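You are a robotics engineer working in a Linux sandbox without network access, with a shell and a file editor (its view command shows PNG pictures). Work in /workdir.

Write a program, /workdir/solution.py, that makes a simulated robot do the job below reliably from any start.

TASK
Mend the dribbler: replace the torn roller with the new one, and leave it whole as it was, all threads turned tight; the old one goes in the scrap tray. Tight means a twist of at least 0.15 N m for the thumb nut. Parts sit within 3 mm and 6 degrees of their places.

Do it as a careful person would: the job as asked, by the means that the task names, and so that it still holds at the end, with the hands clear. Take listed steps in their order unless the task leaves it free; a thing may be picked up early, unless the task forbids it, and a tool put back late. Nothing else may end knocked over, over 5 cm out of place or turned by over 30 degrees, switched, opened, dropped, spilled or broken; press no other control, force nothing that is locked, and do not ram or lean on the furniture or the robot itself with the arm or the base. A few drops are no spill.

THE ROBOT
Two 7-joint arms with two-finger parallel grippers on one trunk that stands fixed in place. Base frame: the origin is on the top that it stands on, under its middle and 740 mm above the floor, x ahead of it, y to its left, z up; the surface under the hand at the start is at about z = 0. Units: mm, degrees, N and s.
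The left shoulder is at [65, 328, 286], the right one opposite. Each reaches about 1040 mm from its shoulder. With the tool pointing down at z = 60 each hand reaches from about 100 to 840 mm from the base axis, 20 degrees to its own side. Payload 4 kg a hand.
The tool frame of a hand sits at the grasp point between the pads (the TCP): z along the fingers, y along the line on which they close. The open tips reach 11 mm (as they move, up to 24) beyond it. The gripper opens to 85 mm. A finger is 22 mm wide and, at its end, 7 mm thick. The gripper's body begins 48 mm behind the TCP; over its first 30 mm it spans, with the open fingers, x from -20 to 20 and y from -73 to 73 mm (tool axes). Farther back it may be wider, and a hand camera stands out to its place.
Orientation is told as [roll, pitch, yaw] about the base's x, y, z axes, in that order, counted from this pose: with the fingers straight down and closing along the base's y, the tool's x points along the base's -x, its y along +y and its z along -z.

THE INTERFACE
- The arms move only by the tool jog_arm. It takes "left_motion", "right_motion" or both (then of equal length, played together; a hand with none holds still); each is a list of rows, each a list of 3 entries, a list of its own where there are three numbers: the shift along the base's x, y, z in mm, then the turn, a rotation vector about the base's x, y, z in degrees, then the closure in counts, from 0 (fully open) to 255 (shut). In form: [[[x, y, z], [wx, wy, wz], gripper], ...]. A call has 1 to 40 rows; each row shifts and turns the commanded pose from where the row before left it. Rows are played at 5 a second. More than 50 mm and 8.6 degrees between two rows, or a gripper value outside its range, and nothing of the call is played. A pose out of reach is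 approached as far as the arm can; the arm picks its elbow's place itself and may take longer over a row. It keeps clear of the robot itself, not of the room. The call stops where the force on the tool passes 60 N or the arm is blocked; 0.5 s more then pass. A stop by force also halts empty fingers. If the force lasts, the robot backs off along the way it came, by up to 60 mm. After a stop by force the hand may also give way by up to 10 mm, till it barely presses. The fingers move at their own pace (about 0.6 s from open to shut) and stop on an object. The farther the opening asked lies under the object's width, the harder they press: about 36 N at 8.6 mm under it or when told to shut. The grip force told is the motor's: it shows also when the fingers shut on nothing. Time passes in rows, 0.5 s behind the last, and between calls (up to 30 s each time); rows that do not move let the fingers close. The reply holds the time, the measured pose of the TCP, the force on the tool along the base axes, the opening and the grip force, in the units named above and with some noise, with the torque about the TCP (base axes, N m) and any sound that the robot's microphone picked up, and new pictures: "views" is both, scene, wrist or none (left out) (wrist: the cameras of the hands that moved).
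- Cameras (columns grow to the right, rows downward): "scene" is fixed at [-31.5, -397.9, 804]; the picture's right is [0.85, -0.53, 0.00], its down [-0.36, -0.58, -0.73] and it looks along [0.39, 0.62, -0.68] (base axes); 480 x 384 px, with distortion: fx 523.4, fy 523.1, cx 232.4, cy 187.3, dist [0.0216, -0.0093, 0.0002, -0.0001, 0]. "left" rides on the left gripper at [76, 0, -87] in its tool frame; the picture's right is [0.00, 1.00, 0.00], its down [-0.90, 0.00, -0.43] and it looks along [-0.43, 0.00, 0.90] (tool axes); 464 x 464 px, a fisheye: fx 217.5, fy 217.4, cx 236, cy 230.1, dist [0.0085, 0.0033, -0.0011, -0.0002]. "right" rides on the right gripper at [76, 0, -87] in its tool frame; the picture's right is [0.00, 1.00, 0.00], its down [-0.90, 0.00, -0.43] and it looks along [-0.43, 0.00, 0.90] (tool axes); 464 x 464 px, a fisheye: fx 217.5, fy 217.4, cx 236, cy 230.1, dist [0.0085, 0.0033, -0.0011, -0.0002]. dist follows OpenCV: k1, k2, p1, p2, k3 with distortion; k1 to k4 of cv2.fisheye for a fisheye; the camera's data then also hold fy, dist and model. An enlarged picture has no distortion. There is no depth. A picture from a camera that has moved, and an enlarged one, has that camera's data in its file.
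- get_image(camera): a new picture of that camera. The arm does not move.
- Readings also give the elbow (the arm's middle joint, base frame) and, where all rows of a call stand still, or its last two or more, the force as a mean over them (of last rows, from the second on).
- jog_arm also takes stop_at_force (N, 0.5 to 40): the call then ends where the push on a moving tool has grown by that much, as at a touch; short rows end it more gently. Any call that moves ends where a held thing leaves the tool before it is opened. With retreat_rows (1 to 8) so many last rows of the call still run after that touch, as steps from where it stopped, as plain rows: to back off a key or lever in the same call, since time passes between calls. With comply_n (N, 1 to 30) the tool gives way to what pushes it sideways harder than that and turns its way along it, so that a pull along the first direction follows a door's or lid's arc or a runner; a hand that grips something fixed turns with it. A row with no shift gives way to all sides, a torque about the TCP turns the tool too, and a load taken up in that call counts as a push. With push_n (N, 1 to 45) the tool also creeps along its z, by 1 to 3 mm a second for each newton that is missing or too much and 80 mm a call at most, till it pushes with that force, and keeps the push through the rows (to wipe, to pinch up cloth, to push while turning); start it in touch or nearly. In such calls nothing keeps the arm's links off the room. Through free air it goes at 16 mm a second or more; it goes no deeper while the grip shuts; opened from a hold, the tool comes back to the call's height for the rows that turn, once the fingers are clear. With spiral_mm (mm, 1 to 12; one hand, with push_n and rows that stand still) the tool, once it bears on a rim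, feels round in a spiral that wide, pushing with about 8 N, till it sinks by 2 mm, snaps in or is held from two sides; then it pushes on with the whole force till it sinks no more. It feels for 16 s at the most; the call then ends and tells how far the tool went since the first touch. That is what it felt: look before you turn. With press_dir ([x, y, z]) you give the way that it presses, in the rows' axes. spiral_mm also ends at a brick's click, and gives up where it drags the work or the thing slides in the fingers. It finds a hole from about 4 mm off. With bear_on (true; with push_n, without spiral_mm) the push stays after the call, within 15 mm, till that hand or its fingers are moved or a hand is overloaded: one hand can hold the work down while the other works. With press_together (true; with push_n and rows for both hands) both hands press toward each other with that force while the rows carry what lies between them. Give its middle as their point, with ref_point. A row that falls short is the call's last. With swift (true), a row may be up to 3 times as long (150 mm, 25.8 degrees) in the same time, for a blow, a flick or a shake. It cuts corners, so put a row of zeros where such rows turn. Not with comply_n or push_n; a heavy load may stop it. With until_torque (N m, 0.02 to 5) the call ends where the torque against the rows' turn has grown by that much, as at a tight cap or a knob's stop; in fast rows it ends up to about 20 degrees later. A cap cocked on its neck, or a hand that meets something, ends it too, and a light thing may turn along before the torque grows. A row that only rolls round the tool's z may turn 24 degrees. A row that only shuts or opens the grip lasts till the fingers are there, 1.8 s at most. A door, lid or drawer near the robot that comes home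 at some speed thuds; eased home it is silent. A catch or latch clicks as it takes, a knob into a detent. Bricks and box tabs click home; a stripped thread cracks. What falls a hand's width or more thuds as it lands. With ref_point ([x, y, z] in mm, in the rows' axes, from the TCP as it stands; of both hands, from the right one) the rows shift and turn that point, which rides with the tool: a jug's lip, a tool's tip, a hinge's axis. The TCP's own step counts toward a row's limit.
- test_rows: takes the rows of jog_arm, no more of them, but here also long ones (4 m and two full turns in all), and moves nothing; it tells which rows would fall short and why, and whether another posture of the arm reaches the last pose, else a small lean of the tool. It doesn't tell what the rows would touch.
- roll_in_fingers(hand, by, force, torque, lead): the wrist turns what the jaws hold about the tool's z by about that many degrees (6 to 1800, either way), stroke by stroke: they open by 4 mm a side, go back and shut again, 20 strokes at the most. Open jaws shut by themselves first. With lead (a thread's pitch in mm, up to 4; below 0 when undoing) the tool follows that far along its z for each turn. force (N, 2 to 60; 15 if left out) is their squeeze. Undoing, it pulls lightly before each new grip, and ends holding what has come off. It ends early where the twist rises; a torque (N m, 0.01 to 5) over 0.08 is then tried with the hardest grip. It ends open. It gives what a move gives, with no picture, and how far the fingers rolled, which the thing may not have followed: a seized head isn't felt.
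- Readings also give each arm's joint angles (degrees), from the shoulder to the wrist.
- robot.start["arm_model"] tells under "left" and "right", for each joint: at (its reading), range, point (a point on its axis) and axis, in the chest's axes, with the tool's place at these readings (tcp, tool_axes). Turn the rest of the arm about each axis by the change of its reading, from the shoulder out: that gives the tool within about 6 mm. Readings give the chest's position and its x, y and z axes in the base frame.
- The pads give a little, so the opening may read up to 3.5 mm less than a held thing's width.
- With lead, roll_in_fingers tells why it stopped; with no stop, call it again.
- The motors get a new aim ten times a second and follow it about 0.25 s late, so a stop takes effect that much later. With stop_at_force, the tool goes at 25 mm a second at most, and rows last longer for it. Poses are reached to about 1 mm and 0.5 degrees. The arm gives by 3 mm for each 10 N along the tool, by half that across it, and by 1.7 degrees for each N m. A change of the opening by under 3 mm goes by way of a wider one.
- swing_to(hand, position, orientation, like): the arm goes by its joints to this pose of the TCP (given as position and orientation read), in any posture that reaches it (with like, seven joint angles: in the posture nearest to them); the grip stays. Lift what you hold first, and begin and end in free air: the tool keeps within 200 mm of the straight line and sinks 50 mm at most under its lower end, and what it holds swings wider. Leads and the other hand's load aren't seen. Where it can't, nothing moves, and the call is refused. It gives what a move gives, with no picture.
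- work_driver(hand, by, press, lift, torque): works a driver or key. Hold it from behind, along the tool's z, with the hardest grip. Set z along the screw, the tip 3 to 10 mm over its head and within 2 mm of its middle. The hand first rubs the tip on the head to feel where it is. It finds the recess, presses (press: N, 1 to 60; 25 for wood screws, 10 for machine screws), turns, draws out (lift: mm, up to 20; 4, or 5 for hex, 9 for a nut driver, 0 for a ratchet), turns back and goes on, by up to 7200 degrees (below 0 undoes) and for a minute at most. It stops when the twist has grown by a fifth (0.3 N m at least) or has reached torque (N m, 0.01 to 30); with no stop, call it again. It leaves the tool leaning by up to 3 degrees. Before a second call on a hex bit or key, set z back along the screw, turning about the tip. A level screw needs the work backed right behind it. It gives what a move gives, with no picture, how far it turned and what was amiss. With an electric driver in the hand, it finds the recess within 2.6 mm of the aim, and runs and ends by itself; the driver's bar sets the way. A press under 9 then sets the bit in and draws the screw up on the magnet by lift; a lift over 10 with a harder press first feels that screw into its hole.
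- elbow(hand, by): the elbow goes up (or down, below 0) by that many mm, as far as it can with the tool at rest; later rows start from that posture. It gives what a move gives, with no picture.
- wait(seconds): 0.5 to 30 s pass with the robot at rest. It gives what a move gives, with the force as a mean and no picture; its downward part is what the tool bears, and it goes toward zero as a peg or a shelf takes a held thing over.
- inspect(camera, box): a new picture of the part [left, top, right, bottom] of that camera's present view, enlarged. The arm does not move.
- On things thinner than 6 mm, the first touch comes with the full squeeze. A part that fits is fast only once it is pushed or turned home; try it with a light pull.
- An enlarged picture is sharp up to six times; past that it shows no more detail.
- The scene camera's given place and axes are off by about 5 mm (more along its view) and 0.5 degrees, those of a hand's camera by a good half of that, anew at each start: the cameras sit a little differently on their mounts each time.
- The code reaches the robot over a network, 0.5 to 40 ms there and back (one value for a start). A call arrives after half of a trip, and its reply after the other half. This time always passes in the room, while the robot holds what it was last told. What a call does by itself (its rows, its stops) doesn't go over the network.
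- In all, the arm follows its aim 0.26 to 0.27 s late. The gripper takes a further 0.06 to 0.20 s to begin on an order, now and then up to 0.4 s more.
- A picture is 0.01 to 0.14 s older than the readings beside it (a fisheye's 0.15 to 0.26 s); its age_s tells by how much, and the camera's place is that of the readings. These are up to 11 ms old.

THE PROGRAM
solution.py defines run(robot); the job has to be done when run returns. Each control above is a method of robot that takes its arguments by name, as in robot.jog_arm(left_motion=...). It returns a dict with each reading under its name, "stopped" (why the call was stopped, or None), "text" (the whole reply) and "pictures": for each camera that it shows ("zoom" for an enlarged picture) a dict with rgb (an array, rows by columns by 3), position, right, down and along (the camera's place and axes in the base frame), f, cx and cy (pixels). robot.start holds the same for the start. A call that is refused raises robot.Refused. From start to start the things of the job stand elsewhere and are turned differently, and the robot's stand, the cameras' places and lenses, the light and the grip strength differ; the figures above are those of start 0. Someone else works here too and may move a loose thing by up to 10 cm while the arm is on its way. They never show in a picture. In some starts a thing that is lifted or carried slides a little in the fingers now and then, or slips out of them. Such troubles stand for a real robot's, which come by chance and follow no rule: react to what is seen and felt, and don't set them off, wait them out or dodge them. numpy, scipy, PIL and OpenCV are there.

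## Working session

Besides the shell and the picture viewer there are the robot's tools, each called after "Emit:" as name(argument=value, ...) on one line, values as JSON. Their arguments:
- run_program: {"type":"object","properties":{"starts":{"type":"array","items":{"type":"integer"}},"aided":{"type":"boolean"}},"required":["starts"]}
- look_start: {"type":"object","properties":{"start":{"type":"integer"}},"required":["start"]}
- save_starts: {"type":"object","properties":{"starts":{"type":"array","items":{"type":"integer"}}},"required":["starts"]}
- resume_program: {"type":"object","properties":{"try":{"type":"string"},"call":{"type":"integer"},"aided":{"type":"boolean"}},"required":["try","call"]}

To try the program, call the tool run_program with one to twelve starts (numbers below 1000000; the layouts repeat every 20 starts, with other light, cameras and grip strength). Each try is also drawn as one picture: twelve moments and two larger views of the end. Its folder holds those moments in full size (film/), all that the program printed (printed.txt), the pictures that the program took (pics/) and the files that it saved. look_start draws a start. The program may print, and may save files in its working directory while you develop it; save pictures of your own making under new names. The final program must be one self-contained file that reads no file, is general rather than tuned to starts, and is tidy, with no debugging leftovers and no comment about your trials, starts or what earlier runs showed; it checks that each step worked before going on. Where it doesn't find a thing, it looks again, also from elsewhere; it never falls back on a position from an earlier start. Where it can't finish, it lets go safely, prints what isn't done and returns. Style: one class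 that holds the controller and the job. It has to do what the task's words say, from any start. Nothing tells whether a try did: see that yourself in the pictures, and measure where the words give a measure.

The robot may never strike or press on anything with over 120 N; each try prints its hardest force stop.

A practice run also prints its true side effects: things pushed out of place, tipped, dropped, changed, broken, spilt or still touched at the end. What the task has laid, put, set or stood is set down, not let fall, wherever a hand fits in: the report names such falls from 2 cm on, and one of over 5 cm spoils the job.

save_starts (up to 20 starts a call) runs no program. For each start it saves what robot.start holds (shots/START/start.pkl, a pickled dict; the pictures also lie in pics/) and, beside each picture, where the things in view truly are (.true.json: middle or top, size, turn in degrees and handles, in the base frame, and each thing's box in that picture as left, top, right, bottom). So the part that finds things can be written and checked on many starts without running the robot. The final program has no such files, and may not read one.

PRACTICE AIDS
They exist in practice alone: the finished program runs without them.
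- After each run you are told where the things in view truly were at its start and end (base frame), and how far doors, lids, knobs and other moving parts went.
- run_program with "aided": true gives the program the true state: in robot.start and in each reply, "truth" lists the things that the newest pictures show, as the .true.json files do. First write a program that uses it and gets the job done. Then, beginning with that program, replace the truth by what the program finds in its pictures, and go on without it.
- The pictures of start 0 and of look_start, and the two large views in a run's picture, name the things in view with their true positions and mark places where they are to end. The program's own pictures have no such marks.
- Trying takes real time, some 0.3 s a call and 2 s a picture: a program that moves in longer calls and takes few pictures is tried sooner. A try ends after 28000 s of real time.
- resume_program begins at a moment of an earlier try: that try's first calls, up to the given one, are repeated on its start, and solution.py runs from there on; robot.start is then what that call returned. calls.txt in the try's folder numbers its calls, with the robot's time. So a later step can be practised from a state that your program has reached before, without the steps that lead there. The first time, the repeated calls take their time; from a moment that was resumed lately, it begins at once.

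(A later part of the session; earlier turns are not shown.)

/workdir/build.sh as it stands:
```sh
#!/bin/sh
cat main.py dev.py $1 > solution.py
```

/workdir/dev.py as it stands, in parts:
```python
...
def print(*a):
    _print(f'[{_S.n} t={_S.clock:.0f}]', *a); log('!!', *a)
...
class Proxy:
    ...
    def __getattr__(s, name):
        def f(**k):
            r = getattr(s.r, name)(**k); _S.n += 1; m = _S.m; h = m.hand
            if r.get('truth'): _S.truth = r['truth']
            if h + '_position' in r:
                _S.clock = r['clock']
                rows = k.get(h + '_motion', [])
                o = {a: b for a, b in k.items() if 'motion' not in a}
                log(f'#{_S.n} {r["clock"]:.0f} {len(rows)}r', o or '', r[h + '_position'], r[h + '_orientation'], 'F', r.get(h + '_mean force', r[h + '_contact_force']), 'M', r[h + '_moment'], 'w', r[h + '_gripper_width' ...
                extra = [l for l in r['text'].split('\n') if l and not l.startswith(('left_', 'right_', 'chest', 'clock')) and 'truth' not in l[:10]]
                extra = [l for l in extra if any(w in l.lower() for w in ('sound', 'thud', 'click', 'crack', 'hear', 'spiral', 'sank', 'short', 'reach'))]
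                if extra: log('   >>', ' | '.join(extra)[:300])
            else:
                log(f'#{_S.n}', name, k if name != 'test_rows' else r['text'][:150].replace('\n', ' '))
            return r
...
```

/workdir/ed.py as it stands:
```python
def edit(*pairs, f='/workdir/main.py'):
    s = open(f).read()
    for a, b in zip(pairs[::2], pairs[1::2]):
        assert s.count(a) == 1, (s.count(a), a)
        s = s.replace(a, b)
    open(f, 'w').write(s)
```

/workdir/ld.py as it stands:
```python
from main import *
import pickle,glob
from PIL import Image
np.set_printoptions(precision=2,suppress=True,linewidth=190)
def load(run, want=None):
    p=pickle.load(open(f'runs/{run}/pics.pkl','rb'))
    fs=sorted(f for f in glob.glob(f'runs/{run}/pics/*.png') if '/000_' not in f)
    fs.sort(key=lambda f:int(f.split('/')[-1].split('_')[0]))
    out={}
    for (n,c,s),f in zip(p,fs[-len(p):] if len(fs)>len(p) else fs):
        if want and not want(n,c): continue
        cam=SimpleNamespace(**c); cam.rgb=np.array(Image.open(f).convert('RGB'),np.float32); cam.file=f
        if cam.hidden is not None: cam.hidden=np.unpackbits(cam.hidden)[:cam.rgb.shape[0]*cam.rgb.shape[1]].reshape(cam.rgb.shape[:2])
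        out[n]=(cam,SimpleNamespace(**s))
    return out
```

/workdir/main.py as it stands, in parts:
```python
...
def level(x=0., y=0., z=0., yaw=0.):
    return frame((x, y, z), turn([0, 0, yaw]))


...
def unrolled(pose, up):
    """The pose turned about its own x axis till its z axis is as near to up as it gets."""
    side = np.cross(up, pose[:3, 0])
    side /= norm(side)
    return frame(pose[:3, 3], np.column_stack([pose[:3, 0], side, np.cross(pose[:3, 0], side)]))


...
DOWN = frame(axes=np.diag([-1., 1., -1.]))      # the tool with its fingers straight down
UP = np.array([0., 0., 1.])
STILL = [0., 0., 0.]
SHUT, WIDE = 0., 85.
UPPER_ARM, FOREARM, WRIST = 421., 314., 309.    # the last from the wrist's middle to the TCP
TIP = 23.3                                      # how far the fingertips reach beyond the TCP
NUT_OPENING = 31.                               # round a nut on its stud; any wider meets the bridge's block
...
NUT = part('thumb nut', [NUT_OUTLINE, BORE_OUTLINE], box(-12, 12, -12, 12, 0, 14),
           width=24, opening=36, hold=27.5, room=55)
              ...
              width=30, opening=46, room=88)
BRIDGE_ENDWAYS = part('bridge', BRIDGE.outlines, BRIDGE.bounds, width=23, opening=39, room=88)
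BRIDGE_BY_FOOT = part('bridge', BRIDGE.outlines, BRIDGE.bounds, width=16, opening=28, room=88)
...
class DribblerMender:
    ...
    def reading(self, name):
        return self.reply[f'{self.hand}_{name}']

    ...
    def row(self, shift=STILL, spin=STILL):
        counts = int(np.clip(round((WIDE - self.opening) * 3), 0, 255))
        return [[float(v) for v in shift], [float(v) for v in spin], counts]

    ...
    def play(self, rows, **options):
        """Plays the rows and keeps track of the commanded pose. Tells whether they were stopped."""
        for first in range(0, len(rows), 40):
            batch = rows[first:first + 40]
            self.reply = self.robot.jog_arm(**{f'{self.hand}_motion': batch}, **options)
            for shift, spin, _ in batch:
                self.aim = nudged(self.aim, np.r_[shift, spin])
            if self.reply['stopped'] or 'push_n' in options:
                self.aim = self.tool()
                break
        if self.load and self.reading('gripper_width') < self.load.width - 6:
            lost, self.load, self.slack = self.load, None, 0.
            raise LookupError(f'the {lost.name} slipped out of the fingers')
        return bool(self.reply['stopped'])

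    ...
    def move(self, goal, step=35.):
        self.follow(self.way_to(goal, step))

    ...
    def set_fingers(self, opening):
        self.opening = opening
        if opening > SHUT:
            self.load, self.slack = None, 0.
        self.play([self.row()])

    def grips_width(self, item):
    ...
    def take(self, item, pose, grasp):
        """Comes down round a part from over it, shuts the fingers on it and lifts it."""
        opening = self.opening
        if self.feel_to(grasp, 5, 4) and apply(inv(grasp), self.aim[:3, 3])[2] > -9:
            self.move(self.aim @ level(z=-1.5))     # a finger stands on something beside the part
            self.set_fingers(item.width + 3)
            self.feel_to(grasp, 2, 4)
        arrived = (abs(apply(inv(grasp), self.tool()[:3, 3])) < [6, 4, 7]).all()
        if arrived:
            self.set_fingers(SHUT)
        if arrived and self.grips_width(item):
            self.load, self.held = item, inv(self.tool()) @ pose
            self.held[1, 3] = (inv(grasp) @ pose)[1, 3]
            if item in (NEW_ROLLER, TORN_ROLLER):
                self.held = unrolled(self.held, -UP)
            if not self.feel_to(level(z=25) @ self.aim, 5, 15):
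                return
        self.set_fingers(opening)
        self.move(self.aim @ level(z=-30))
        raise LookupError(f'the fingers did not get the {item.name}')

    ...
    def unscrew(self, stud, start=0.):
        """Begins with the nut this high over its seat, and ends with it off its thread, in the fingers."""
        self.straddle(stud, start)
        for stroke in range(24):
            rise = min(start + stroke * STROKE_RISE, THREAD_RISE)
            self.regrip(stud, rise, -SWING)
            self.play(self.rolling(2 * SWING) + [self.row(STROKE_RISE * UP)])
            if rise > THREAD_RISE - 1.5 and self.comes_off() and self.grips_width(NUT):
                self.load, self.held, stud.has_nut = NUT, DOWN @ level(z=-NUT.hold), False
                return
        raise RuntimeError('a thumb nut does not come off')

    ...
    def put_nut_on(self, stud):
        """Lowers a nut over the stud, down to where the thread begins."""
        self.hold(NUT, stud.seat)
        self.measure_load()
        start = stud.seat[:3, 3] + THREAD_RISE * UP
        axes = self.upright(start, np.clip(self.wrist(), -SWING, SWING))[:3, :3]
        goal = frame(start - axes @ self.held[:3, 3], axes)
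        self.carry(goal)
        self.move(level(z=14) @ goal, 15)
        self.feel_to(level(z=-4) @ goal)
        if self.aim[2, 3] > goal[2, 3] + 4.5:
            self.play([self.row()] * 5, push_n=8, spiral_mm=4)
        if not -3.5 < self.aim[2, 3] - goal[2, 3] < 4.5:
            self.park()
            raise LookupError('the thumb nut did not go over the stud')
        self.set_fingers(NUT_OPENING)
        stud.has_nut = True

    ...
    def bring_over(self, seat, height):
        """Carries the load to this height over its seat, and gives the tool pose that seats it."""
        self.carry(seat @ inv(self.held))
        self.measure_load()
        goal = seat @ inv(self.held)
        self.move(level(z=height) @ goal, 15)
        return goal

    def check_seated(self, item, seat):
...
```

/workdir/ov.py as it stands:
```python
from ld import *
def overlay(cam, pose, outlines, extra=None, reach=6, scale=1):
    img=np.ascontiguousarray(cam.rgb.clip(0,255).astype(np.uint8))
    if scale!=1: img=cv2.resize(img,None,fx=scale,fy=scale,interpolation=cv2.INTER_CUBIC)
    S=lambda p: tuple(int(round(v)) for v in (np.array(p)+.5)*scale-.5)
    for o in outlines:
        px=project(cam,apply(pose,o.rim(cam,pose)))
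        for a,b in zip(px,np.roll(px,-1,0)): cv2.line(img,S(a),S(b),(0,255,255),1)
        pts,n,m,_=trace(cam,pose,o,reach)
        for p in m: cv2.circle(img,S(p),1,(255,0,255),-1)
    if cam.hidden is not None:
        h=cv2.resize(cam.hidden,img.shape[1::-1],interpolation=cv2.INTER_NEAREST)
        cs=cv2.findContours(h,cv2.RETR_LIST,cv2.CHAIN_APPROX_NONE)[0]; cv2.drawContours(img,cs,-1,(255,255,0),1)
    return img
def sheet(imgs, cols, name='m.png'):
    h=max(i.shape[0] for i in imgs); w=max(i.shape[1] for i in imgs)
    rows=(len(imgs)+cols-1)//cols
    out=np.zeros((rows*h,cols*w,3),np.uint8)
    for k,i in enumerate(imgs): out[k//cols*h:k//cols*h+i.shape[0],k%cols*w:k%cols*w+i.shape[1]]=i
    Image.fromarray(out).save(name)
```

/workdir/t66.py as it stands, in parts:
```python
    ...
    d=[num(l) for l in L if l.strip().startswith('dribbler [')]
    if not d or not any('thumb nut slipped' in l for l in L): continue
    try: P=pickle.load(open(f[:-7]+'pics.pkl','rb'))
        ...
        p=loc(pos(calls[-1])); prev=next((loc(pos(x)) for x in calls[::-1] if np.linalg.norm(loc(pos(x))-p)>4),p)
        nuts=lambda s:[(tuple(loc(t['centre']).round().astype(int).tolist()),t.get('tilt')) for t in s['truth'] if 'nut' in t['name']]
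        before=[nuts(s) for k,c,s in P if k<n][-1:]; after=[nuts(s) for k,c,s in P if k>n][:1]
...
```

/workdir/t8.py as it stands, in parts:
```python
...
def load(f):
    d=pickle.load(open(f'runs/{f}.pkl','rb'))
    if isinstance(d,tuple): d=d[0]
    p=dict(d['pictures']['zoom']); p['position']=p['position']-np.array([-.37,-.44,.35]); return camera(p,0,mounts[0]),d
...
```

```bash
cd /workdir && for it in "bridge" "new roller" "torn roller"; do echo "== $it"; sed "s/thumb nut slipped/$it slipped/g; s/'nut' in t/'$it' in t/" t66.py > /tmp/t66b.py; python3 /tmp/t66b.py 012; done; grep -h -B4 "thumb nut slipped" runs/048_start271/log.txt runs/048_start296/log.txt | cut -c1-330; grep -h -A3 "> take thumb nut" runs/047_*/log.txt | grep " 1r " | grep -o "w [0-9.]*" | tr '\n' ' '; for it in "bridge" "new roller" "torn roller"; do echo; grep -h -A3 "> take $it" runs/04[78]_*/log.txt | grep " 1r " | grep -o "w [0-9.]*" | tr '\n' ' '; done
```

```text
== bridge
015_start8 [-1. -1. 81.] -> [ -1.  -2. 105.] [((0, -2, 67), 10)]
019_start19 [-210.   21.   36.] -> [-210.   21.   61.] [-209.   21.    0.]
020_start3 [-211.   21.   68.] -> [-211.   21.   49.] [((-210, 31, 13), 0)]
024_start0 [-151.   19.   36.] -> [-151.   19.   61.] [((-153, 20, 13), 0)]
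029_start0 [-158.  -68.   88.] -> [-159.  -67.   96.] [((-86, -96, 17), 12)]
029_start0 [-168.  -62.   84.] -> [-168.  -61.   95.] [((-151, -64, 13), 0)]
029_start0 [-163.  -68.   63.] -> [-159.  -69.   81.] [((-146, -79, 13), 0)]
030_start0 [-134.  -60.   32.] -> [-135.  -61.   58.] [((-108, -65, 18), 120)]
031_start0 [-142.  -62.   88.] -> [-143.  -62.   95.] [((-129, -64, 13), 0)]
031_start0 [-122.  -86.   35.] -> [-123.  -86.   60.] [((-141, -73, 18), 120)]
032_start7 [-159.  -99.   68.] -> [-198.  -99.   84.] [((-206, -41, 13), 180)]
033_start9 [ -29. -329.   60.] -> [ -40. -313.   80.] [((-26, -338, 13), 0)]
034_start11 [-106.   51.   72.] -> [-106.   51.   47.] [((-127, 14, 16), 130)]
034_start11 [-98. -15.  75.] -> [-135.   -2.   95.] [((-107, 39, 13), 180)]
034_start8 [-108.   -6.   62.] -> [-78.  -4.  89.] [((-99, -6, 13), 0)]
040_start47 [-161.  -45.   71.] -> [-161.  -45.   53.] [-158.  -51.    0.]
040_start55 [-206.   22.   71.] -> [-205.   23.   53.] [-209.   18.    0.]
046_start42 [-195. -259.   62.] -> [-158. -211.   77.] [((-192, -265, 13), 0)]
== new roller
015_start8 [ 94. 180.  51.] -> [ 91. 180. 117.] [((92, 179, 9), 13)]
024_start6 [-118.   68.   52.] -> [-26.   8.  84.] [((-86, 39, 9), 122)]
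== torn roller
026_start16 [-119.  -41.  128.] -> [-120.  -41.  110.] [((-104, -124, 13), 151)]
034_start3 [ 41. -50. 331.] -> [  40. -187.  328.] [((96, -178, 27), 158)]
   #107 test_rows every row is in reach
   = [250.  140.   27.5] [ 0.    0.   -2.84]
  > carry [250.  140.   27.5] [ 0.    0.   -2.84]
   #108 249 12r  [315.8, 142.1, 94.1] [0.1, 0.4, -2.9] F [-1.3, 0.3, -2.2] M [0.01, -0.17, -0.04] w 0.0 j7 79.0 ez 511 stopped in row 9 (right hand): the held thing left the tool; the commanded pose is now the measured one
 !! Trying again: the thumb nut slipped out of the fingers.
--
     > take thumb nut [383.17 233.38  15.11] [-0.93 -0.27 99.69] [380.73 230.87  28.13] [  0. -25.  45.]
      #319 575 9r {'stop_at_force': 4} [379.9, 231.1, 27.5] [0.2, -24.9, 44.9] F [-0.9, -0.3, 0.2] M [-0.02, -0.03, -0.03] w 36.3 j7 117.1 ez 547 
      #320 577 1r  [379.8, 231.1, 27.7] [0.2, -24.9, 44.9] F [-0.26, -0.08, 0.22] M [-0.01, 0.02, -0.04] w 23.7 j7 117.1 ez 547 
      #321 579 5r {'stop_at_force': 15} [380.3, 231.9, 53.3] [0.2, -24.9, 44.9] F [-0.5, 0.6, -1.1] M [-0.04, 0.0, -0.01] w 0.1 j7 119.9 ez 558 stopped in row 5 (right hand): the held thing left the tool; the commanded pose is now the measured one
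 !! Trying again: the thumb nut slipped out of the fingers.
--
     #426 test_rows every row is in reach
     = [211.77  62.94  21.21] [  0.21  60.   -30.65]
    > carry [211.77  62.94  21.21] [  0.21  60.   -30.65]
     #427 719 15r  [189.1, 72.7, 51.9] [-0.1, -25.0, -30.6] F [1.1, -0.4, -0.4] M [-0.02, -0.03, -0.05] w 0.0 j7 51.3 ez 586 stopped in row 1 (right hand): the held thing left the tool; the commanded pose is now the measured one
 !! Trying again: the thumb nut slipped out of the fingers.
--
     > take thumb nut [249.72 130.71   1.09] [ 0.22 -0.25 13.63] [249.69 130.67  28.59] [ 0.  0. 15.]
      #362 622 9r {'stop_at_force': 4} [249.4, 131.3, 27.0] [0.0, 0.1, 14.9] F [0.5, -0.5, -0.3] M [0.02, -0.02, 0.03] w 35.6 j7 107.2 ez 570 
      #363 623 1r  [249.3, 131.1, 28.0] [0.0, 0.1, 14.9] F [0.2, 0.11, 0.26] M [0.04, -0.01, 0.01] w 24.1 j7 107.3 ez 569 
      #364 625 5r {'stop_at_force': 15} [249.3, 131.2, 53.3] [0.0, 0.1, 14.9] F [0.3, 0.0, 0.8] M [0.0, -0.02, 0.01] w 0.2 j7 109.3 ez 584 
 !! Trying again: the thumb nut slipped out of the fingers.
w 23.7 w 23.9 w 23.8 w 23.9 w 22.9 w 23.8 w 23.6 w 23.9 w 23.6 w 22.9 w 23.5 w 23.7 w 23.7 w 23.6 w 23.6 w 23.9 w 23.9 w 24.0 w 23.8 w 24.3 
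w 24.1 w 30.3 w 24.1 w 30.0 w 23.8 w 30.3 w 24.0 w 30.2 w 24.2 w 29.9 w 24.0 w 29.7 w 23.8 w 29.8 w 24.1 w 30.0 w 24.0 w 30.1 w 23.9 w 30.0 w 23.8 w 30.0 w 24.2 w 29.9 w 24.4 w 29.9 w 24.0 w 30.0 w 24.1 w 30.0 w 23.9 w 30.1 w 15.9 w 30.1 w 29.9 w 23.9 w 30.2 w 24.1 w 29.9 w 24.0 w 30.1 w 24.0 w 30.1 w 24.2 w 30.3 w 23.5 w 29.9 
w 17.6 w 17.7 w 17.9 w 18.1 w 18.0 w 17.5 w 18.1 w 18.0 w 17.7 w 17.6 w 18.2 w 17.5 w 18.0 w 17.6 w 17.6 w 17.9 w 17.6 w 17.8 w 17.5 w 17.9 w 17.4 w 17.7 w 17.4 w 17.7 w 17.5 w 18.1 w 17.6 w 17.5 w 17.7 w 17.7 w 17.5 w 18.0 w 18.1 w 17.6 w 18.0 w 17.6 
w 17.8 w 18.0 w 18.2 w 18.1 w 17.7 w 18.0 w 18.1 w 18.0 w 18.1 w 18.1 w 17.7 w 0.2 w 32.0 w 17.4 w 18.1 w 0.0 w 32.2 w 17.8 w 17.7 w 17.6 w 0.1 w 31.8 w 17.5 w 18.0 w 18.2 w 0.0 w 32.1 w 18.0 w 17.8 w 0.0 w 32.0 w 18.1 w 17.6 w 0.2 w 31.9 w 17.8 w 17.9 w 0.0 w 32.2 w 17.5 w 17.8 w 0.0 w 32.4 w 0.1 w 32.2 w 18.1 w 18.1 w 0.0 w 32.3 w 17.9 w 17.8 
```

```bash
cd /workdir && cat > e36.py <<'EOF'
from ed import edit
edit('''SHUT, WIDE = 0., 85.
''', '''SHUT, WIDE = 0., 85.
LIGHT_GRIP = 3.                                 # how far under a carried part's width the fingers are set
''',
'''        if self.load and self.reading('gripper_width') < self.load.width - 6:
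''', '''        if self.load and self.reading('gripper_width') < max(self.load.width - 6, self.opening + 1):
''',
'''        if opening > SHUT:
            self.load, self.slack = None, 0.
        self.play([self.row()])
''', '''        if self.load and opening > self.load.width:
            self.load, self.slack = None, 0.
        self.play([self.row()])

    def ease_grip(self):
        """Holds the load lightly, so that the fingers do not flick it away if it slips."""
        self.set_fingers(self.load.width - LIGHT_GRIP)
''',
'''                self.held = unrolled(self.held, -UP)
            if not''', '''                self.held = unrolled(self.held, -UP)
            self.ease_grip()
            if not''',
'''NUT, DOWN @ level(z=-NUT.hold), False
                return
''', '''NUT, DOWN @ level(z=-NUT.hold), False
                return self.ease_grip()
''',
'''        self.move(level(z=14) @ goal, 15)
''', '''        self.move(level(z=14) @ goal, 15)
        self.set_fingers(SHUT)
''',
'''        self.move(level(z=height) @ goal, 15)
''', '''        self.move(level(z=height) @ goal, 15)
        self.set_fingers(SHUT)
''',
'''"""Carries the load to this height over its seat, and gives the tool pose that seats it."""''',
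'''"""Carries the load to this height over its seat, grips it firmly and gives the tool pose that seats it."""''',
'width=23, opening=39', 'width=24, opening=39')
edit("'w', r[h + '_gripper_width'],", "'w', r[h + '_gripper_width'], 'ff', r[h + '_finger_force'],", f='/workdir/dev.py')
EOF
python3 e36.py && ./build.sh && python3 - <<'EOF'
from ov import *
import glob
fs=sorted(glob.glob('runs/049_start57/film/*.png'))
print(fs)
sheet([np.array(Image.open(f).convert('RGB')) for f in fs[-6:]],3)
EOF
```

```text
['runs/049_start57/film/00_0s.png', 'runs/049_start57/film/01_24s.png', 'runs/049_start57/film/02_51s.png', 'runs/049_start57/film/03_104s.png', 'runs/049_start57/film/04_135s.png', 'runs/049_start57/film/05_171s.png', 'runs/049_start57/film/06_221s.png', 'runs/049_start57/film/07_273s.png', 'runs/049_start57/film/08_341s.png', 'runs/049_start57/film/09_472s.png', 'runs/049_start57/film/10_584s.png', 'runs/049_start57/film/11_689s.png']
```

View /workdir/m.png

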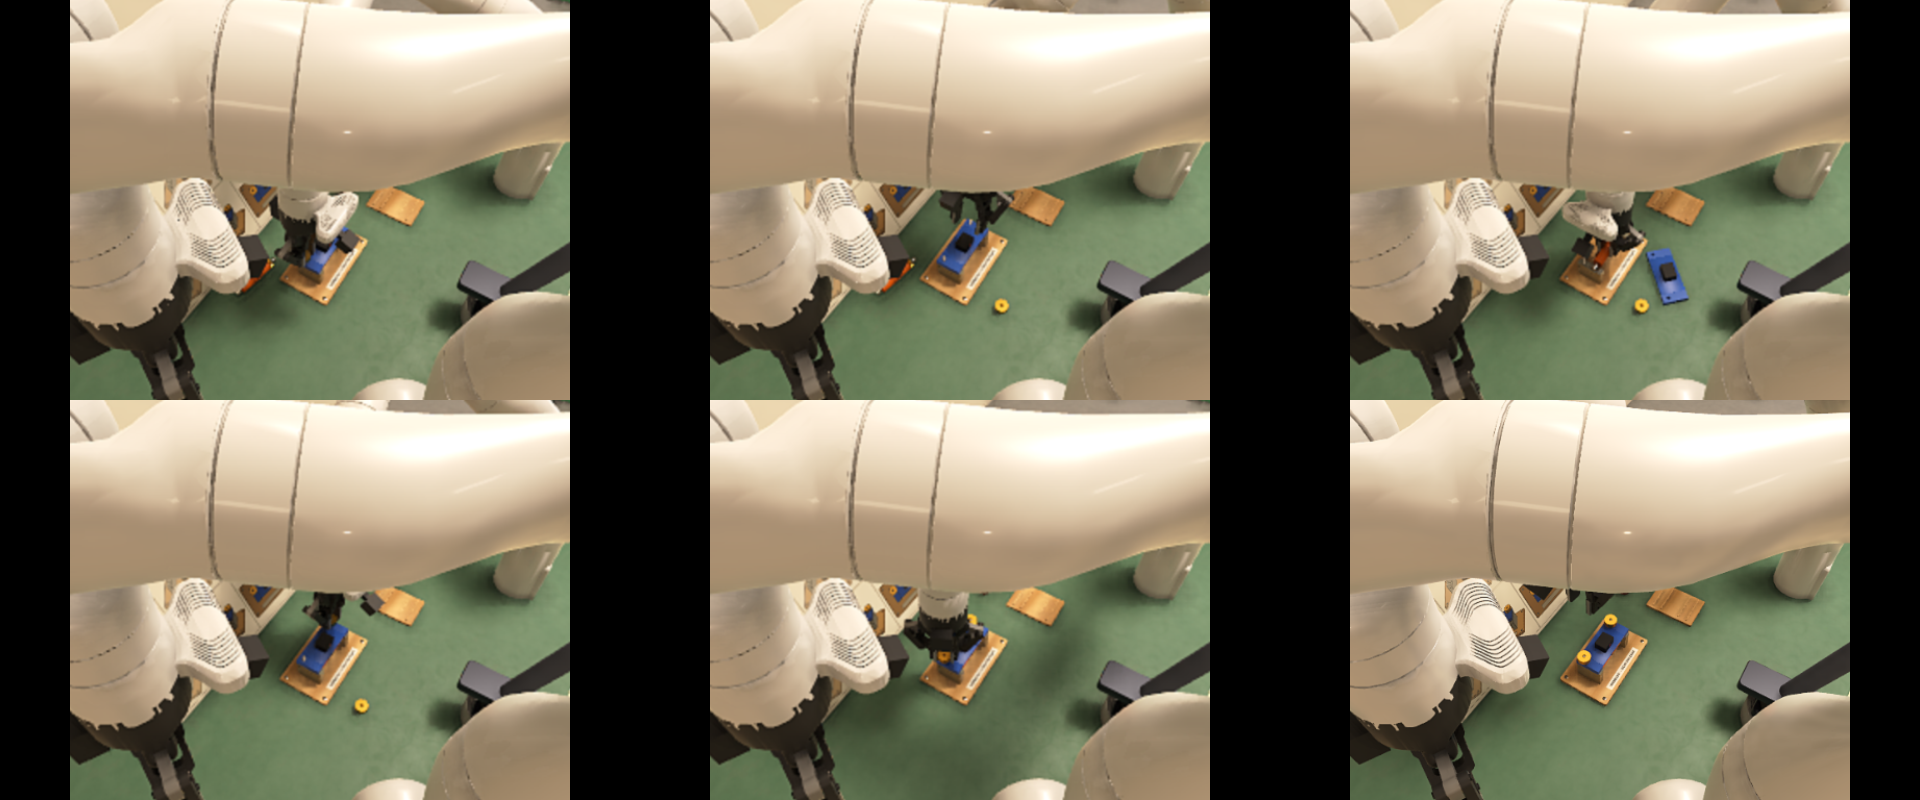

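```bash
cd /workdir && python3 - <<'EOF'
from ov import *
import glob
a=sorted(glob.glob('runs/049_start57/pics/*_right.png'))[-1:]
b=sorted(glob.glob('runs/049_start58/pics/*.png'))[-15:]
ims=[]
for f in a+b:
    im=cv2.resize(np.array(Image.open(f).convert('RGB')),(380,380),interpolation=cv2.INTER_AREA); cv2.putText(im,f[14:16]+' '+f.split('/')[-1][:3],(5,20),0,.7,(255,255,255),2); ims.append(im)
sheet(ims,4)
EOF
```

```text
(no output)
```

View /workdir/m.png

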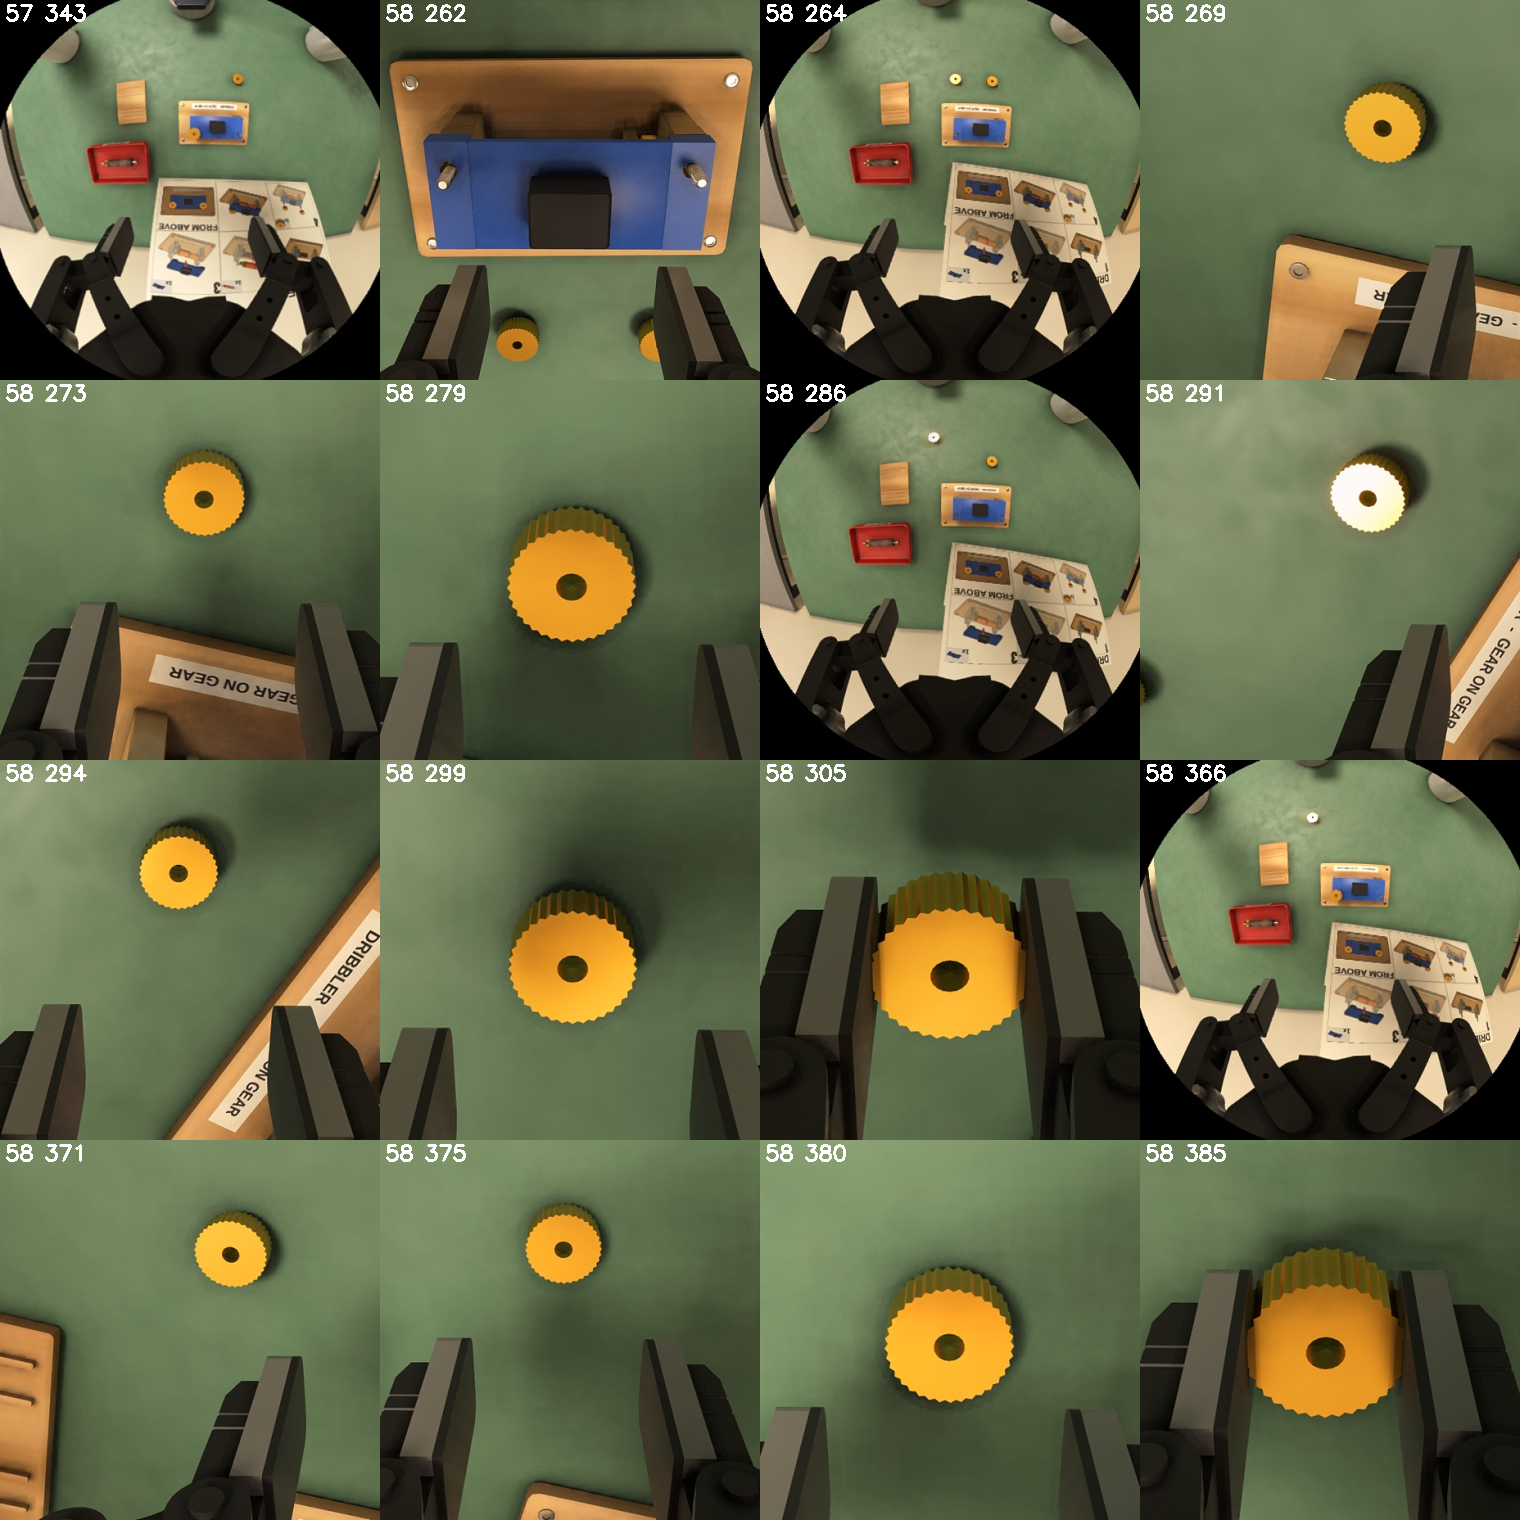

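Emit:
run_program(starts=[200,201,202,203,204,205,206,207,208,209,210,211], aided=true)

```text
start 200: the program ran to its end; ended at 711 s after 391 calls; force stops 0; side effects: none; picture: runs/050_start200/film.png
truly, at the start (base frame, mm): new roller middle [471.0, 82.0, 9.0], turned 40.0 degrees; bearing bridge middle [360.0, 100.0, 58.0], turned -90.0 degrees; thumb nut middle [372.0, 146.0, 62.0], turned -90.0 degrees; thumb nut middle [372.0, 54.0, 62.0], turned -90.0 degrees; torn roller middle [349.0, 100.0, 40.0], turned -90.0 degrees; scrap top [445.0, -135.0, 4.0], turned -90.0 degrees; leaflet middle [612.0, 300.0, 133.0], turned -91.0 degrees; scrap tray middle [445.0, -135.0, 15.0], turned -90.0 degrees; roller rest middle [300.0, -90.0, 6.0], turned -90.0 degrees
truly, at the end (base frame, mm): new roller middle [349.0, 101.0, 40.0], turned -90.0 degrees; bearing bridge middle [360.0, 100.0, 58.0], turned -90.0 degrees; thumb nut middle [372.0, 146.0, 62.0], turned -126.0 degrees; thumb nut middle [372.0, 54.0, 62.0], turned -105.0 degrees; torn roller middle [448.0, -135.0, 13.0], turned -90.0 degrees; scrap top [445.0, -135.0, 4.0], turned -90.0 degrees; leaflet middle [612.0, 300.0, 133.0], turned -91.0 degrees; roller rest middle [300.0, -90.0, 6.0], turned -90.0 degrees; scrap tray middle [445.0, -135.0, 15.0], turned -90.0 degrees
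[389 t=708] The dribbler is mended.
[391 t=711] end

start 201: the program ran to its end; ended at 752 s after 418 calls; force stops 0; side effects: none; picture: runs/050_start201/film.png
truly, at the start (base frame, mm): new roller middle [228.0, 89.0, 9.0], turned 142.0 degrees; bearing bridge middle [360.0, 100.0, 58.0], turned -90.0 degrees; thumb nut middle [372.0, 146.0, 62.0], turned -90.0 degrees; thumb nut middle [372.0, 54.0, 62.0], turned -90.0 degrees; torn roller middle [349.0, 100.0, 40.0], turned -90.0 degrees; scrap top [445.0, -135.0, 4.0], turned -90.0 degrees; leaflet middle [560.0, 250.0, 133.0], turned -98.0 degrees; scrap tray middle [445.0, -135.0, 15.0], turned -90.0 degrees; roller rest middle [183.0, -25.0, 6.0], turned -99.0 degrees
truly, at the end (base frame, mm): new roller middle [349.0, 101.0, 40.0], turned -90.0 degrees; bearing bridge middle [359.0, 101.0, 58.0], turned -90.0 degrees; thumb nut middle [372.0, 146.0, 62.0], turned -129.0 degrees; thumb nut middle [372.0, 54.0, 62.0], turned 21.0 degrees; torn roller middle [447.0, -133.0, 13.0], turned -90.0 degrees; scrap top [445.0, -135.0, 4.0], turned -90.0 degrees; leaflet middle [560.0, 250.0, 133.0], turned -98.0 degrees; roller rest middle [183.0, -25.0, 6.0], turned -99.0 degrees; scrap tray middle [445.0, -135.0, 15.0], turned -90.0 degrees
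[66 t=139] Trying again: the thumb nut slipped out of the fingers.
[416 t=749] The dribbler is mended.
[418 t=752] end

start 202: the program ran to its end; ended at 723 s after 385 calls; force stops 0; side effects: none; picture: runs/050_start202/film.png
truly, at the start (base frame, mm): new roller middle [382.0, 10.0, 9.0], turned 153.0 degrees; bearing bridge middle [325.0, -99.0, 58.0], turned -45.0 degrees; thumb nut middle [301.0, -58.0, 62.0], turned -45.0 degrees; thumb nut middle [366.0, -123.0, 62.0], turned -45.0 degrees; torn roller middle [318.0, -107.0, 40.0], turned -45.0 degrees; scrap top [552.0, -205.0, 4.0], turned -45.0 degrees; leaflet middle [424.0, 151.0, 133.0], turned -51.0 degrees; roller rest middle [417.0, -276.0, 6.0], turned -45.0 degrees; scrap tray middle [552.0, -205.0, 15.0], turned -45.0 degrees
truly, at the end (base frame, mm): new roller middle [317.0, -106.0, 40.0], turned -45.0 degrees; bearing bridge middle [325.0, -100.0, 58.0], turned -45.0 degrees; thumb nut middle [301.0, -58.0, 62.0], turned 157.0 degrees; thumb nut middle [366.0, -123.0, 62.0], turned -150.0 degrees; torn roller middle [554.0, -204.0, 13.0], turned -45.0 degrees; scrap top [552.0, -205.0, 4.0], turned -45.0 degrees; leaflet middle [424.0, 151.0, 133.0], turned -51.0 degrees; roller rest middle [417.0, -276.0, 6.0], turned -45.0 degrees; scrap tray middle [552.0, -205.0, 15.0], turned -45.0 degrees
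[383 t=720] The dribbler is mended.
[385 t=722] end

start 203: the program ran to its end; ended at 709 s after 390 calls; force stops 0; side effects: none; picture: runs/050_start203/film.png
truly, at the start (base frame, mm): new roller middle [425.0, 90.0, 9.0], turned -101.0 degrees; bearing bridge middle [360.0, 100.0, 58.0], turned -90.0 degrees; thumb nut middle [372.0, 146.0, 62.0], turned -90.0 degrees; thumb nut middle [372.0, 54.0, 62.0], turned -90.0 degrees; torn roller middle [349.0, 100.0, 40.0], turned -90.0 degrees; scrap top [445.0, -135.0, 4.0], turned -90.0 degrees; leaflet middle [586.0, 189.0, 133.0], turned -83.0 degrees; roller rest middle [300.0, -90.0, 6.0], turned -90.0 degrees; scrap tray middle [445.0, -135.0, 15.0], turned -90.0 degrees
truly, at the end (base frame, mm): new roller middle [349.0, 100.0, 40.0], turned -90.0 degrees; bearing bridge middle [361.0, 101.0, 58.0], turned -90.0 degrees; thumb nut middle [372.0, 146.0, 62.0], turned -126.0 degrees; thumb nut middle [372.0, 54.0, 62.0], turned -135.0 degrees; torn roller middle [446.0, -136.0, 13.0], turned -90.0 degrees; scrap top [445.0, -135.0, 4.0], turned -90.0 degrees; leaflet middle [586.0, 189.0, 133.0], turned -83.0 degrees; roller rest middle [300.0, -90.0, 6.0], turned -90.0 degrees; scrap tray middle [445.0, -135.0, 15.0], turned -90.0 degrees
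[388 t=706] The dribbler is mended.
[390 t=709] end

start 204: the program ran to its end; ended at 764 s after 425 calls; force stops 0; side effects: none; picture: runs/050_start204/film.png
truly, at the start (base frame, mm): new roller middle [244.0, 30.0, 9.0], turned -95.0 degrees; bearing bridge middle [360.0, 100.0, 58.0], turned -90.0 degrees; thumb nut middle [372.0, 146.0, 62.0], turned -90.0 degrees; thumb nut middle [372.0, 54.0, 62.0], turned -90.0 degrees; torn roller middle [349.0, 100.0, 40.0], turned -90.0 degrees; scrap top [445.0, -135.0, 4.0], turned -90.0 degrees; leaflet middle [552.0, 204.0, 133.0], turned -98.0 degrees; roller rest middle [300.0, -90.0, 6.0], turned -90.0 degrees; scrap tray middle [445.0, -135.0, 15.0], turned -90.0 degrees
truly, at the end (base frame, mm): new roller middle [349.0, 101.0, 40.0], turned -90.0 degrees; bearing bridge middle [360.0, 100.0, 58.0], turned -91.0 degrees; thumb nut middle [372.0, 146.0, 62.0], turned 8.0 degrees; thumb nut middle [372.0, 54.0, 62.0], turned 6.0 degrees; torn roller middle [447.0, -135.0, 13.0], turned -90.0 degrees; scrap top [445.0, -135.0, 4.0], turned -90.0 degrees; leaflet middle [552.0, 204.0, 133.0], turned -98.0 degrees; roller rest middle [300.0, -90.0, 6.0], turned -90.0 degrees; scrap tray middle [445.0, -135.0, 15.0], turned -90.0 degrees
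[64 t=136] Trying again: the thumb nut slipped out of the fingers.
[131 t=280] Trying again: the thumb nut slipped out of the fingers.
[423 t=761] The dribbler is mended.
[425 t=764] end

start 205: the program ran to its end; ended at 813 s after 435 calls; force stops 0; side effects: none; picture: runs/050_start205/film.png
truly, at the start (base frame, mm): new roller middle [380.0, -40.0, 9.0], turned -10.0 degrees; bearing bridge middle [360.0, 100.0, 58.0], turned -90.0 degrees; thumb nut middle [372.0, 146.0, 62.0], turned -90.0 degrees; thumb nut middle [372.0, 54.0, 62.0], turned -90.0 degrees; torn roller middle [349.0, 100.0, 40.0], turned -90.0 degrees; scrap top [445.0, -135.0, 4.0], turned -90.0 degrees; leaflet middle [522.0, 305.0, 133.0], turned -95.0 degrees; scrap tray middle [445.0, -135.0, 15.0], turned -90.0 degrees; roller rest middle [300.0, -90.0, 6.0], turned -90.0 degrees
truly, at the end (base frame, mm): new roller middle [349.0, 100.0, 40.0], turned -90.0 degrees; bearing bridge middle [360.0, 101.0, 58.0], turned -90.0 degrees; thumb nut middle [372.0, 146.0, 62.0], turned 9.0 degrees; thumb nut middle [372.0, 54.0, 62.0], turned 100.0 degrees; scrap top [445.0, -135.0, 4.0], turned -90.0 degrees; leaflet middle [522.0, 305.0, 133.0], turned -95.0 degrees; roller rest middle [300.0, -90.0, 6.0], turned -90.0 degrees; scrap tray middle [445.0, -135.0, 15.0], turned -90.0 degrees
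[62 t=134] Trying again: the thumb nut slipped out of the fingers.
[135 t=295] Trying again: the thumb nut slipped out of the fingers.
[433 t=810] The dribbler is mended.
[435 t=813] end

start 206: the program ran to its end; ended at 698 s after 385 calls; force stops 0; side effects: none; picture: runs/050_start206/film.png
truly, at the start (base frame, mm): new roller middle [426.0, 26.0, 15.0], turned 8.0 degrees; bearing bridge middle [360.0, 100.0, 58.0], turned -90.0 degrees; thumb nut middle [372.0, 146.0, 62.0], turned -90.0 degrees; thumb nut middle [372.0, 54.0, 62.0], turned -90.0 degrees; torn roller middle [349.0, 100.0, 40.0], turned -90.0 degrees; scrap top [445.0, -135.0, 4.0], turned -90.0 degrees; leaflet middle [608.0, 244.0, 133.0], turned -84.0 degrees; roller rest middle [300.0, -90.0, 6.0], turned -90.0 degrees; scrap tray middle [445.0, -135.0, 15.0], turned -90.0 degrees
truly, at the end (base frame, mm): new roller middle [349.0, 101.0, 40.0], turned -90.0 degrees; bearing bridge middle [359.0, 100.0, 58.0], turned -90.0 degrees; thumb nut middle [372.0, 146.0, 62.0], turned -129.0 degrees; thumb nut middle [372.0, 54.0, 62.0], turned -119.0 degrees; torn roller middle [446.0, -134.0, 13.0], turned -90.0 degrees; scrap top [445.0, -135.0, 4.0], turned -90.0 degrees; leaflet middle [608.0, 244.0, 133.0], turned -84.0 degrees; roller rest middle [300.0, -90.0, 6.0], turned -90.0 degrees; scrap tray middle [445.0, -135.0, 15.0], turned -90.0 degrees
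[383 t=695] The dribbler is mended.
[385 t=698] end

start 207: the program ran to its end; ended at 723 s after 398 calls; force stops 0; side effects: none; picture: runs/050_start207/film.png
truly, at the start (base frame, mm): new roller middle [204.0, -78.0, 9.0], turned 53.0 degrees; bearing bridge middle [360.0, 100.0, 58.0], turned -90.0 degrees; thumb nut middle [372.0, 146.0, 62.0], turned -90.0 degrees; thumb nut middle [372.0, 54.0, 62.0], turned -90.0 degrees; scrap top [445.0, -135.0, 4.0], turned -90.0 degrees; leaflet middle [580.0, 276.0, 133.0], turned -80.0 degrees; roller rest middle [300.0, -90.0, 6.0], turned -90.0 degrees; scrap tray middle [445.0, -135.0, 15.0], turned -90.0 degrees
truly, at the end (base frame, mm): new roller middle [349.0, 101.0, 40.0], turned -90.0 degrees; bearing bridge middle [359.0, 100.0, 58.0], turned -90.0 degrees; thumb nut middle [372.0, 146.0, 62.0], turned -128.0 degrees; thumb nut middle [372.0, 54.0, 62.0], turned -107.0 degrees; torn roller middle [443.0, -134.0, 13.0], turned -90.0 degrees; scrap top [445.0, -135.0, 4.0], turned -90.0 degrees; leaflet middle [580.0, 276.0, 133.0], turned -80.0 degrees; roller rest middle [300.0, -90.0, 6.0], turned -90.0 degrees; scrap tray middle [445.0, -135.0, 15.0], turned -90.0 degrees
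[396 t=721] The dribbler is mended.
[398 t=723] end

start 208: the program ran to its end; ended at 763 s after 407 calls; force stops 0; side effects: none; picture: runs/050_start208/film.png
truly, at the start (base frame, mm): new roller middle [428.0, 157.0, 9.0], turned -68.0 degrees; bearing bridge middle [360.0, 100.0, 58.0], turned -90.0 degrees; thumb nut middle [372.0, 146.0, 62.0], turned -90.0 degrees; thumb nut middle [372.0, 54.0, 62.0], turned -90.0 degrees; torn roller middle [349.0, 100.0, 40.0], turned -90.0 degrees; scrap top [445.0, -135.0, 4.0], turned -90.0 degrees; scrap tray middle [445.0, -135.0, 15.0], turned -90.0 degrees; roller rest middle [300.0, -90.0, 6.0], turned -90.0 degrees; leaflet middle [625.0, 126.0, 133.0], turned -89.0 degrees
truly, at the end (base frame, mm): new roller middle [349.0, 101.0, 40.0], turned -90.0 degrees; bearing bridge middle [360.0, 101.0, 58.0], turned -90.0 degrees; thumb nut middle [372.0, 146.0, 62.0], turned -123.0 degrees; thumb nut middle [372.0, 54.0, 62.0], turned -117.0 degrees; torn roller middle [443.0, -134.0, 13.0], turned -90.0 degrees; scrap top [445.0, -135.0, 4.0], turned -90.0 degrees; leaflet middle [625.0, 126.0, 133.0], turned -89.0 degrees; roller rest middle [300.0, -90.0, 6.0], turned -90.0 degrees; scrap tray middle [445.0, -135.0, 15.0], turned -90.0 degrees
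[178 t=344] Trying again: the new roller has moved.
[405 t=760] The dribbler is mended.
[407 t=763] end

start 209: the program ran to its end; ended at 814 s after 458 calls; force stops 0; side effects: none; picture: runs/050_start209/film.png
truly, at the start (base frame, mm): new roller middle [207.0, 133.0, 9.0], turned 114.0 degrees; bearing bridge middle [360.0, 100.0, 58.0], turned -90.0 degrees; thumb nut middle [372.0, 146.0, 62.0], turned -90.0 degrees; thumb nut middle [372.0, 54.0, 62.0], turned -90.0 degrees; torn roller middle [349.0, 100.0, 40.0], turned -90.0 degrees; scrap top [445.0, -135.0, 4.0], turned -90.0 degrees; leaflet middle [535.0, 278.0, 133.0], turned -91.0 degrees; roller rest middle [300.0, -90.0, 6.0], turned -90.0 degrees; scrap tray middle [445.0, -135.0, 15.0], turned -90.0 degrees
truly, at the end (base frame, mm): new roller middle [349.0, 101.0, 40.0], turned -90.0 degrees; bearing bridge middle [360.0, 100.0, 58.0], turned -90.0 degrees; thumb nut middle [372.0, 146.0, 62.0], turned 114.0 degrees; thumb nut middle [372.0, 54.0, 62.0], turned -138.0 degrees; torn roller middle [443.0, -135.0, 13.0], turned -90.0 degrees; scrap top [445.0, -135.0, 4.0], turned -90.0 degrees; leaflet middle [535.0, 278.0, 133.0], turned -91.0 degrees; roller rest middle [300.0, -90.0, 6.0], turned -90.0 degrees; scrap tray middle [445.0, -135.0, 15.0], turned -90.0 degrees
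[66 t=137] Trying again: the thumb nut slipped out of the fingers.
[87 t=170] Trying again: the thumb nut slipped out of the fingers.
[456 t=811] The dribbler is mended.
[458 t=814] end

start 210: the program ran to its end; ended at 743 s after 392 calls; force stops 0; side effects: none; picture: runs/050_start210/film.png
truly, at the start (base frame, mm): new roller middle [320.0, 86.0, 18.0], turned 84.0 degrees; bearing bridge middle [360.0, 100.0, 58.0], turned -90.0 degrees; thumb nut middle [372.0, 146.0, 62.0], turned -90.0 degrees; thumb nut middle [372.0, 54.0, 62.0], turned -90.0 degrees; torn roller middle [349.0, 100.0, 40.0], turned -90.0 degrees; scrap top [445.0, -135.0, 4.0], turned -90.0 degrees; leaflet middle [534.0, 278.0, 133.0], turned -87.0 degrees; roller rest middle [300.0, -90.0, 6.0], turned -90.0 degrees; scrap tray middle [445.0, -135.0, 15.0], turned -90.0 degrees
truly, at the end (base frame, mm): new roller middle [349.0, 101.0, 40.0], turned -90.0 degrees; bearing bridge middle [359.0, 101.0, 58.0], turned -90.0 degrees; thumb nut middle [372.0, 146.0, 62.0], turned -129.0 degrees; thumb nut middle [372.0, 54.0, 62.0], turned -132.0 degrees; torn roller middle [443.0, -135.0, 13.0], turned -90.0 degrees; scrap top [445.0, -135.0, 4.0], turned -90.0 degrees; leaflet middle [534.0, 278.0, 133.0], turned -87.0 degrees; roller rest middle [300.0, -90.0, 6.0], turned -90.0 degrees; scrap tray middle [445.0, -135.0, 15.0], turned -90.0 degrees
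[390 t=740] The dribbler is mended.
[392 t=743] end

start 211: the program ran to its end; ended at 736 s after 395 calls; force stops 0; side effects: none; picture: runs/050_start211/film.png
truly, at the start (base frame, mm): new roller middle [461.0, -8.0, 9.0], turned -95.0 degrees; bearing bridge middle [360.0, 100.0, 58.0], turned -90.0 degrees; thumb nut middle [372.0, 146.0, 62.0], turned -90.0 degrees; thumb nut middle [372.0, 54.0, 62.0], turned -90.0 degrees; torn roller middle [349.0, 100.0, 40.0], turned -90.0 degrees; scrap top [173.0, -97.0, 4.0], turned 91.0 degrees; leaflet middle [615.0, 177.0, 133.0], turned -88.0 degrees; roller rest middle [300.0, -90.0, 6.0], turned -90.0 degrees; scrap tray middle [173.0, -97.0, 15.0], turned 91.0 degrees
truly, at the end (base frame, mm): new roller middle [349.0, 101.0, 40.0], turned -90.0 degrees; bearing bridge middle [360.0, 100.0, 58.0], turned -90.0 degrees; thumb nut middle [372.0, 146.0, 62.0], turned -6.0 degrees; thumb nut middle [372.0, 54.0, 62.0], turned -167.0 degrees; torn roller middle [174.0, -97.0, 13.0], turned -89.0 degrees; scrap top [173.0, -97.0, 4.0], turned 91.0 degrees; leaflet middle [615.0, 177.0, 133.0], turned -88.0 degrees; roller rest middle [300.0, -90.0, 6.0], turned -90.0 degrees; scrap tray middle [173.0, -97.0, 15.0], turned 91.0 degrees
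[109 t=251] Trying again: the thumb nut slipped out of the fingers.
[393 t=733] The dribbler is mended.
[395 t=736] end
```

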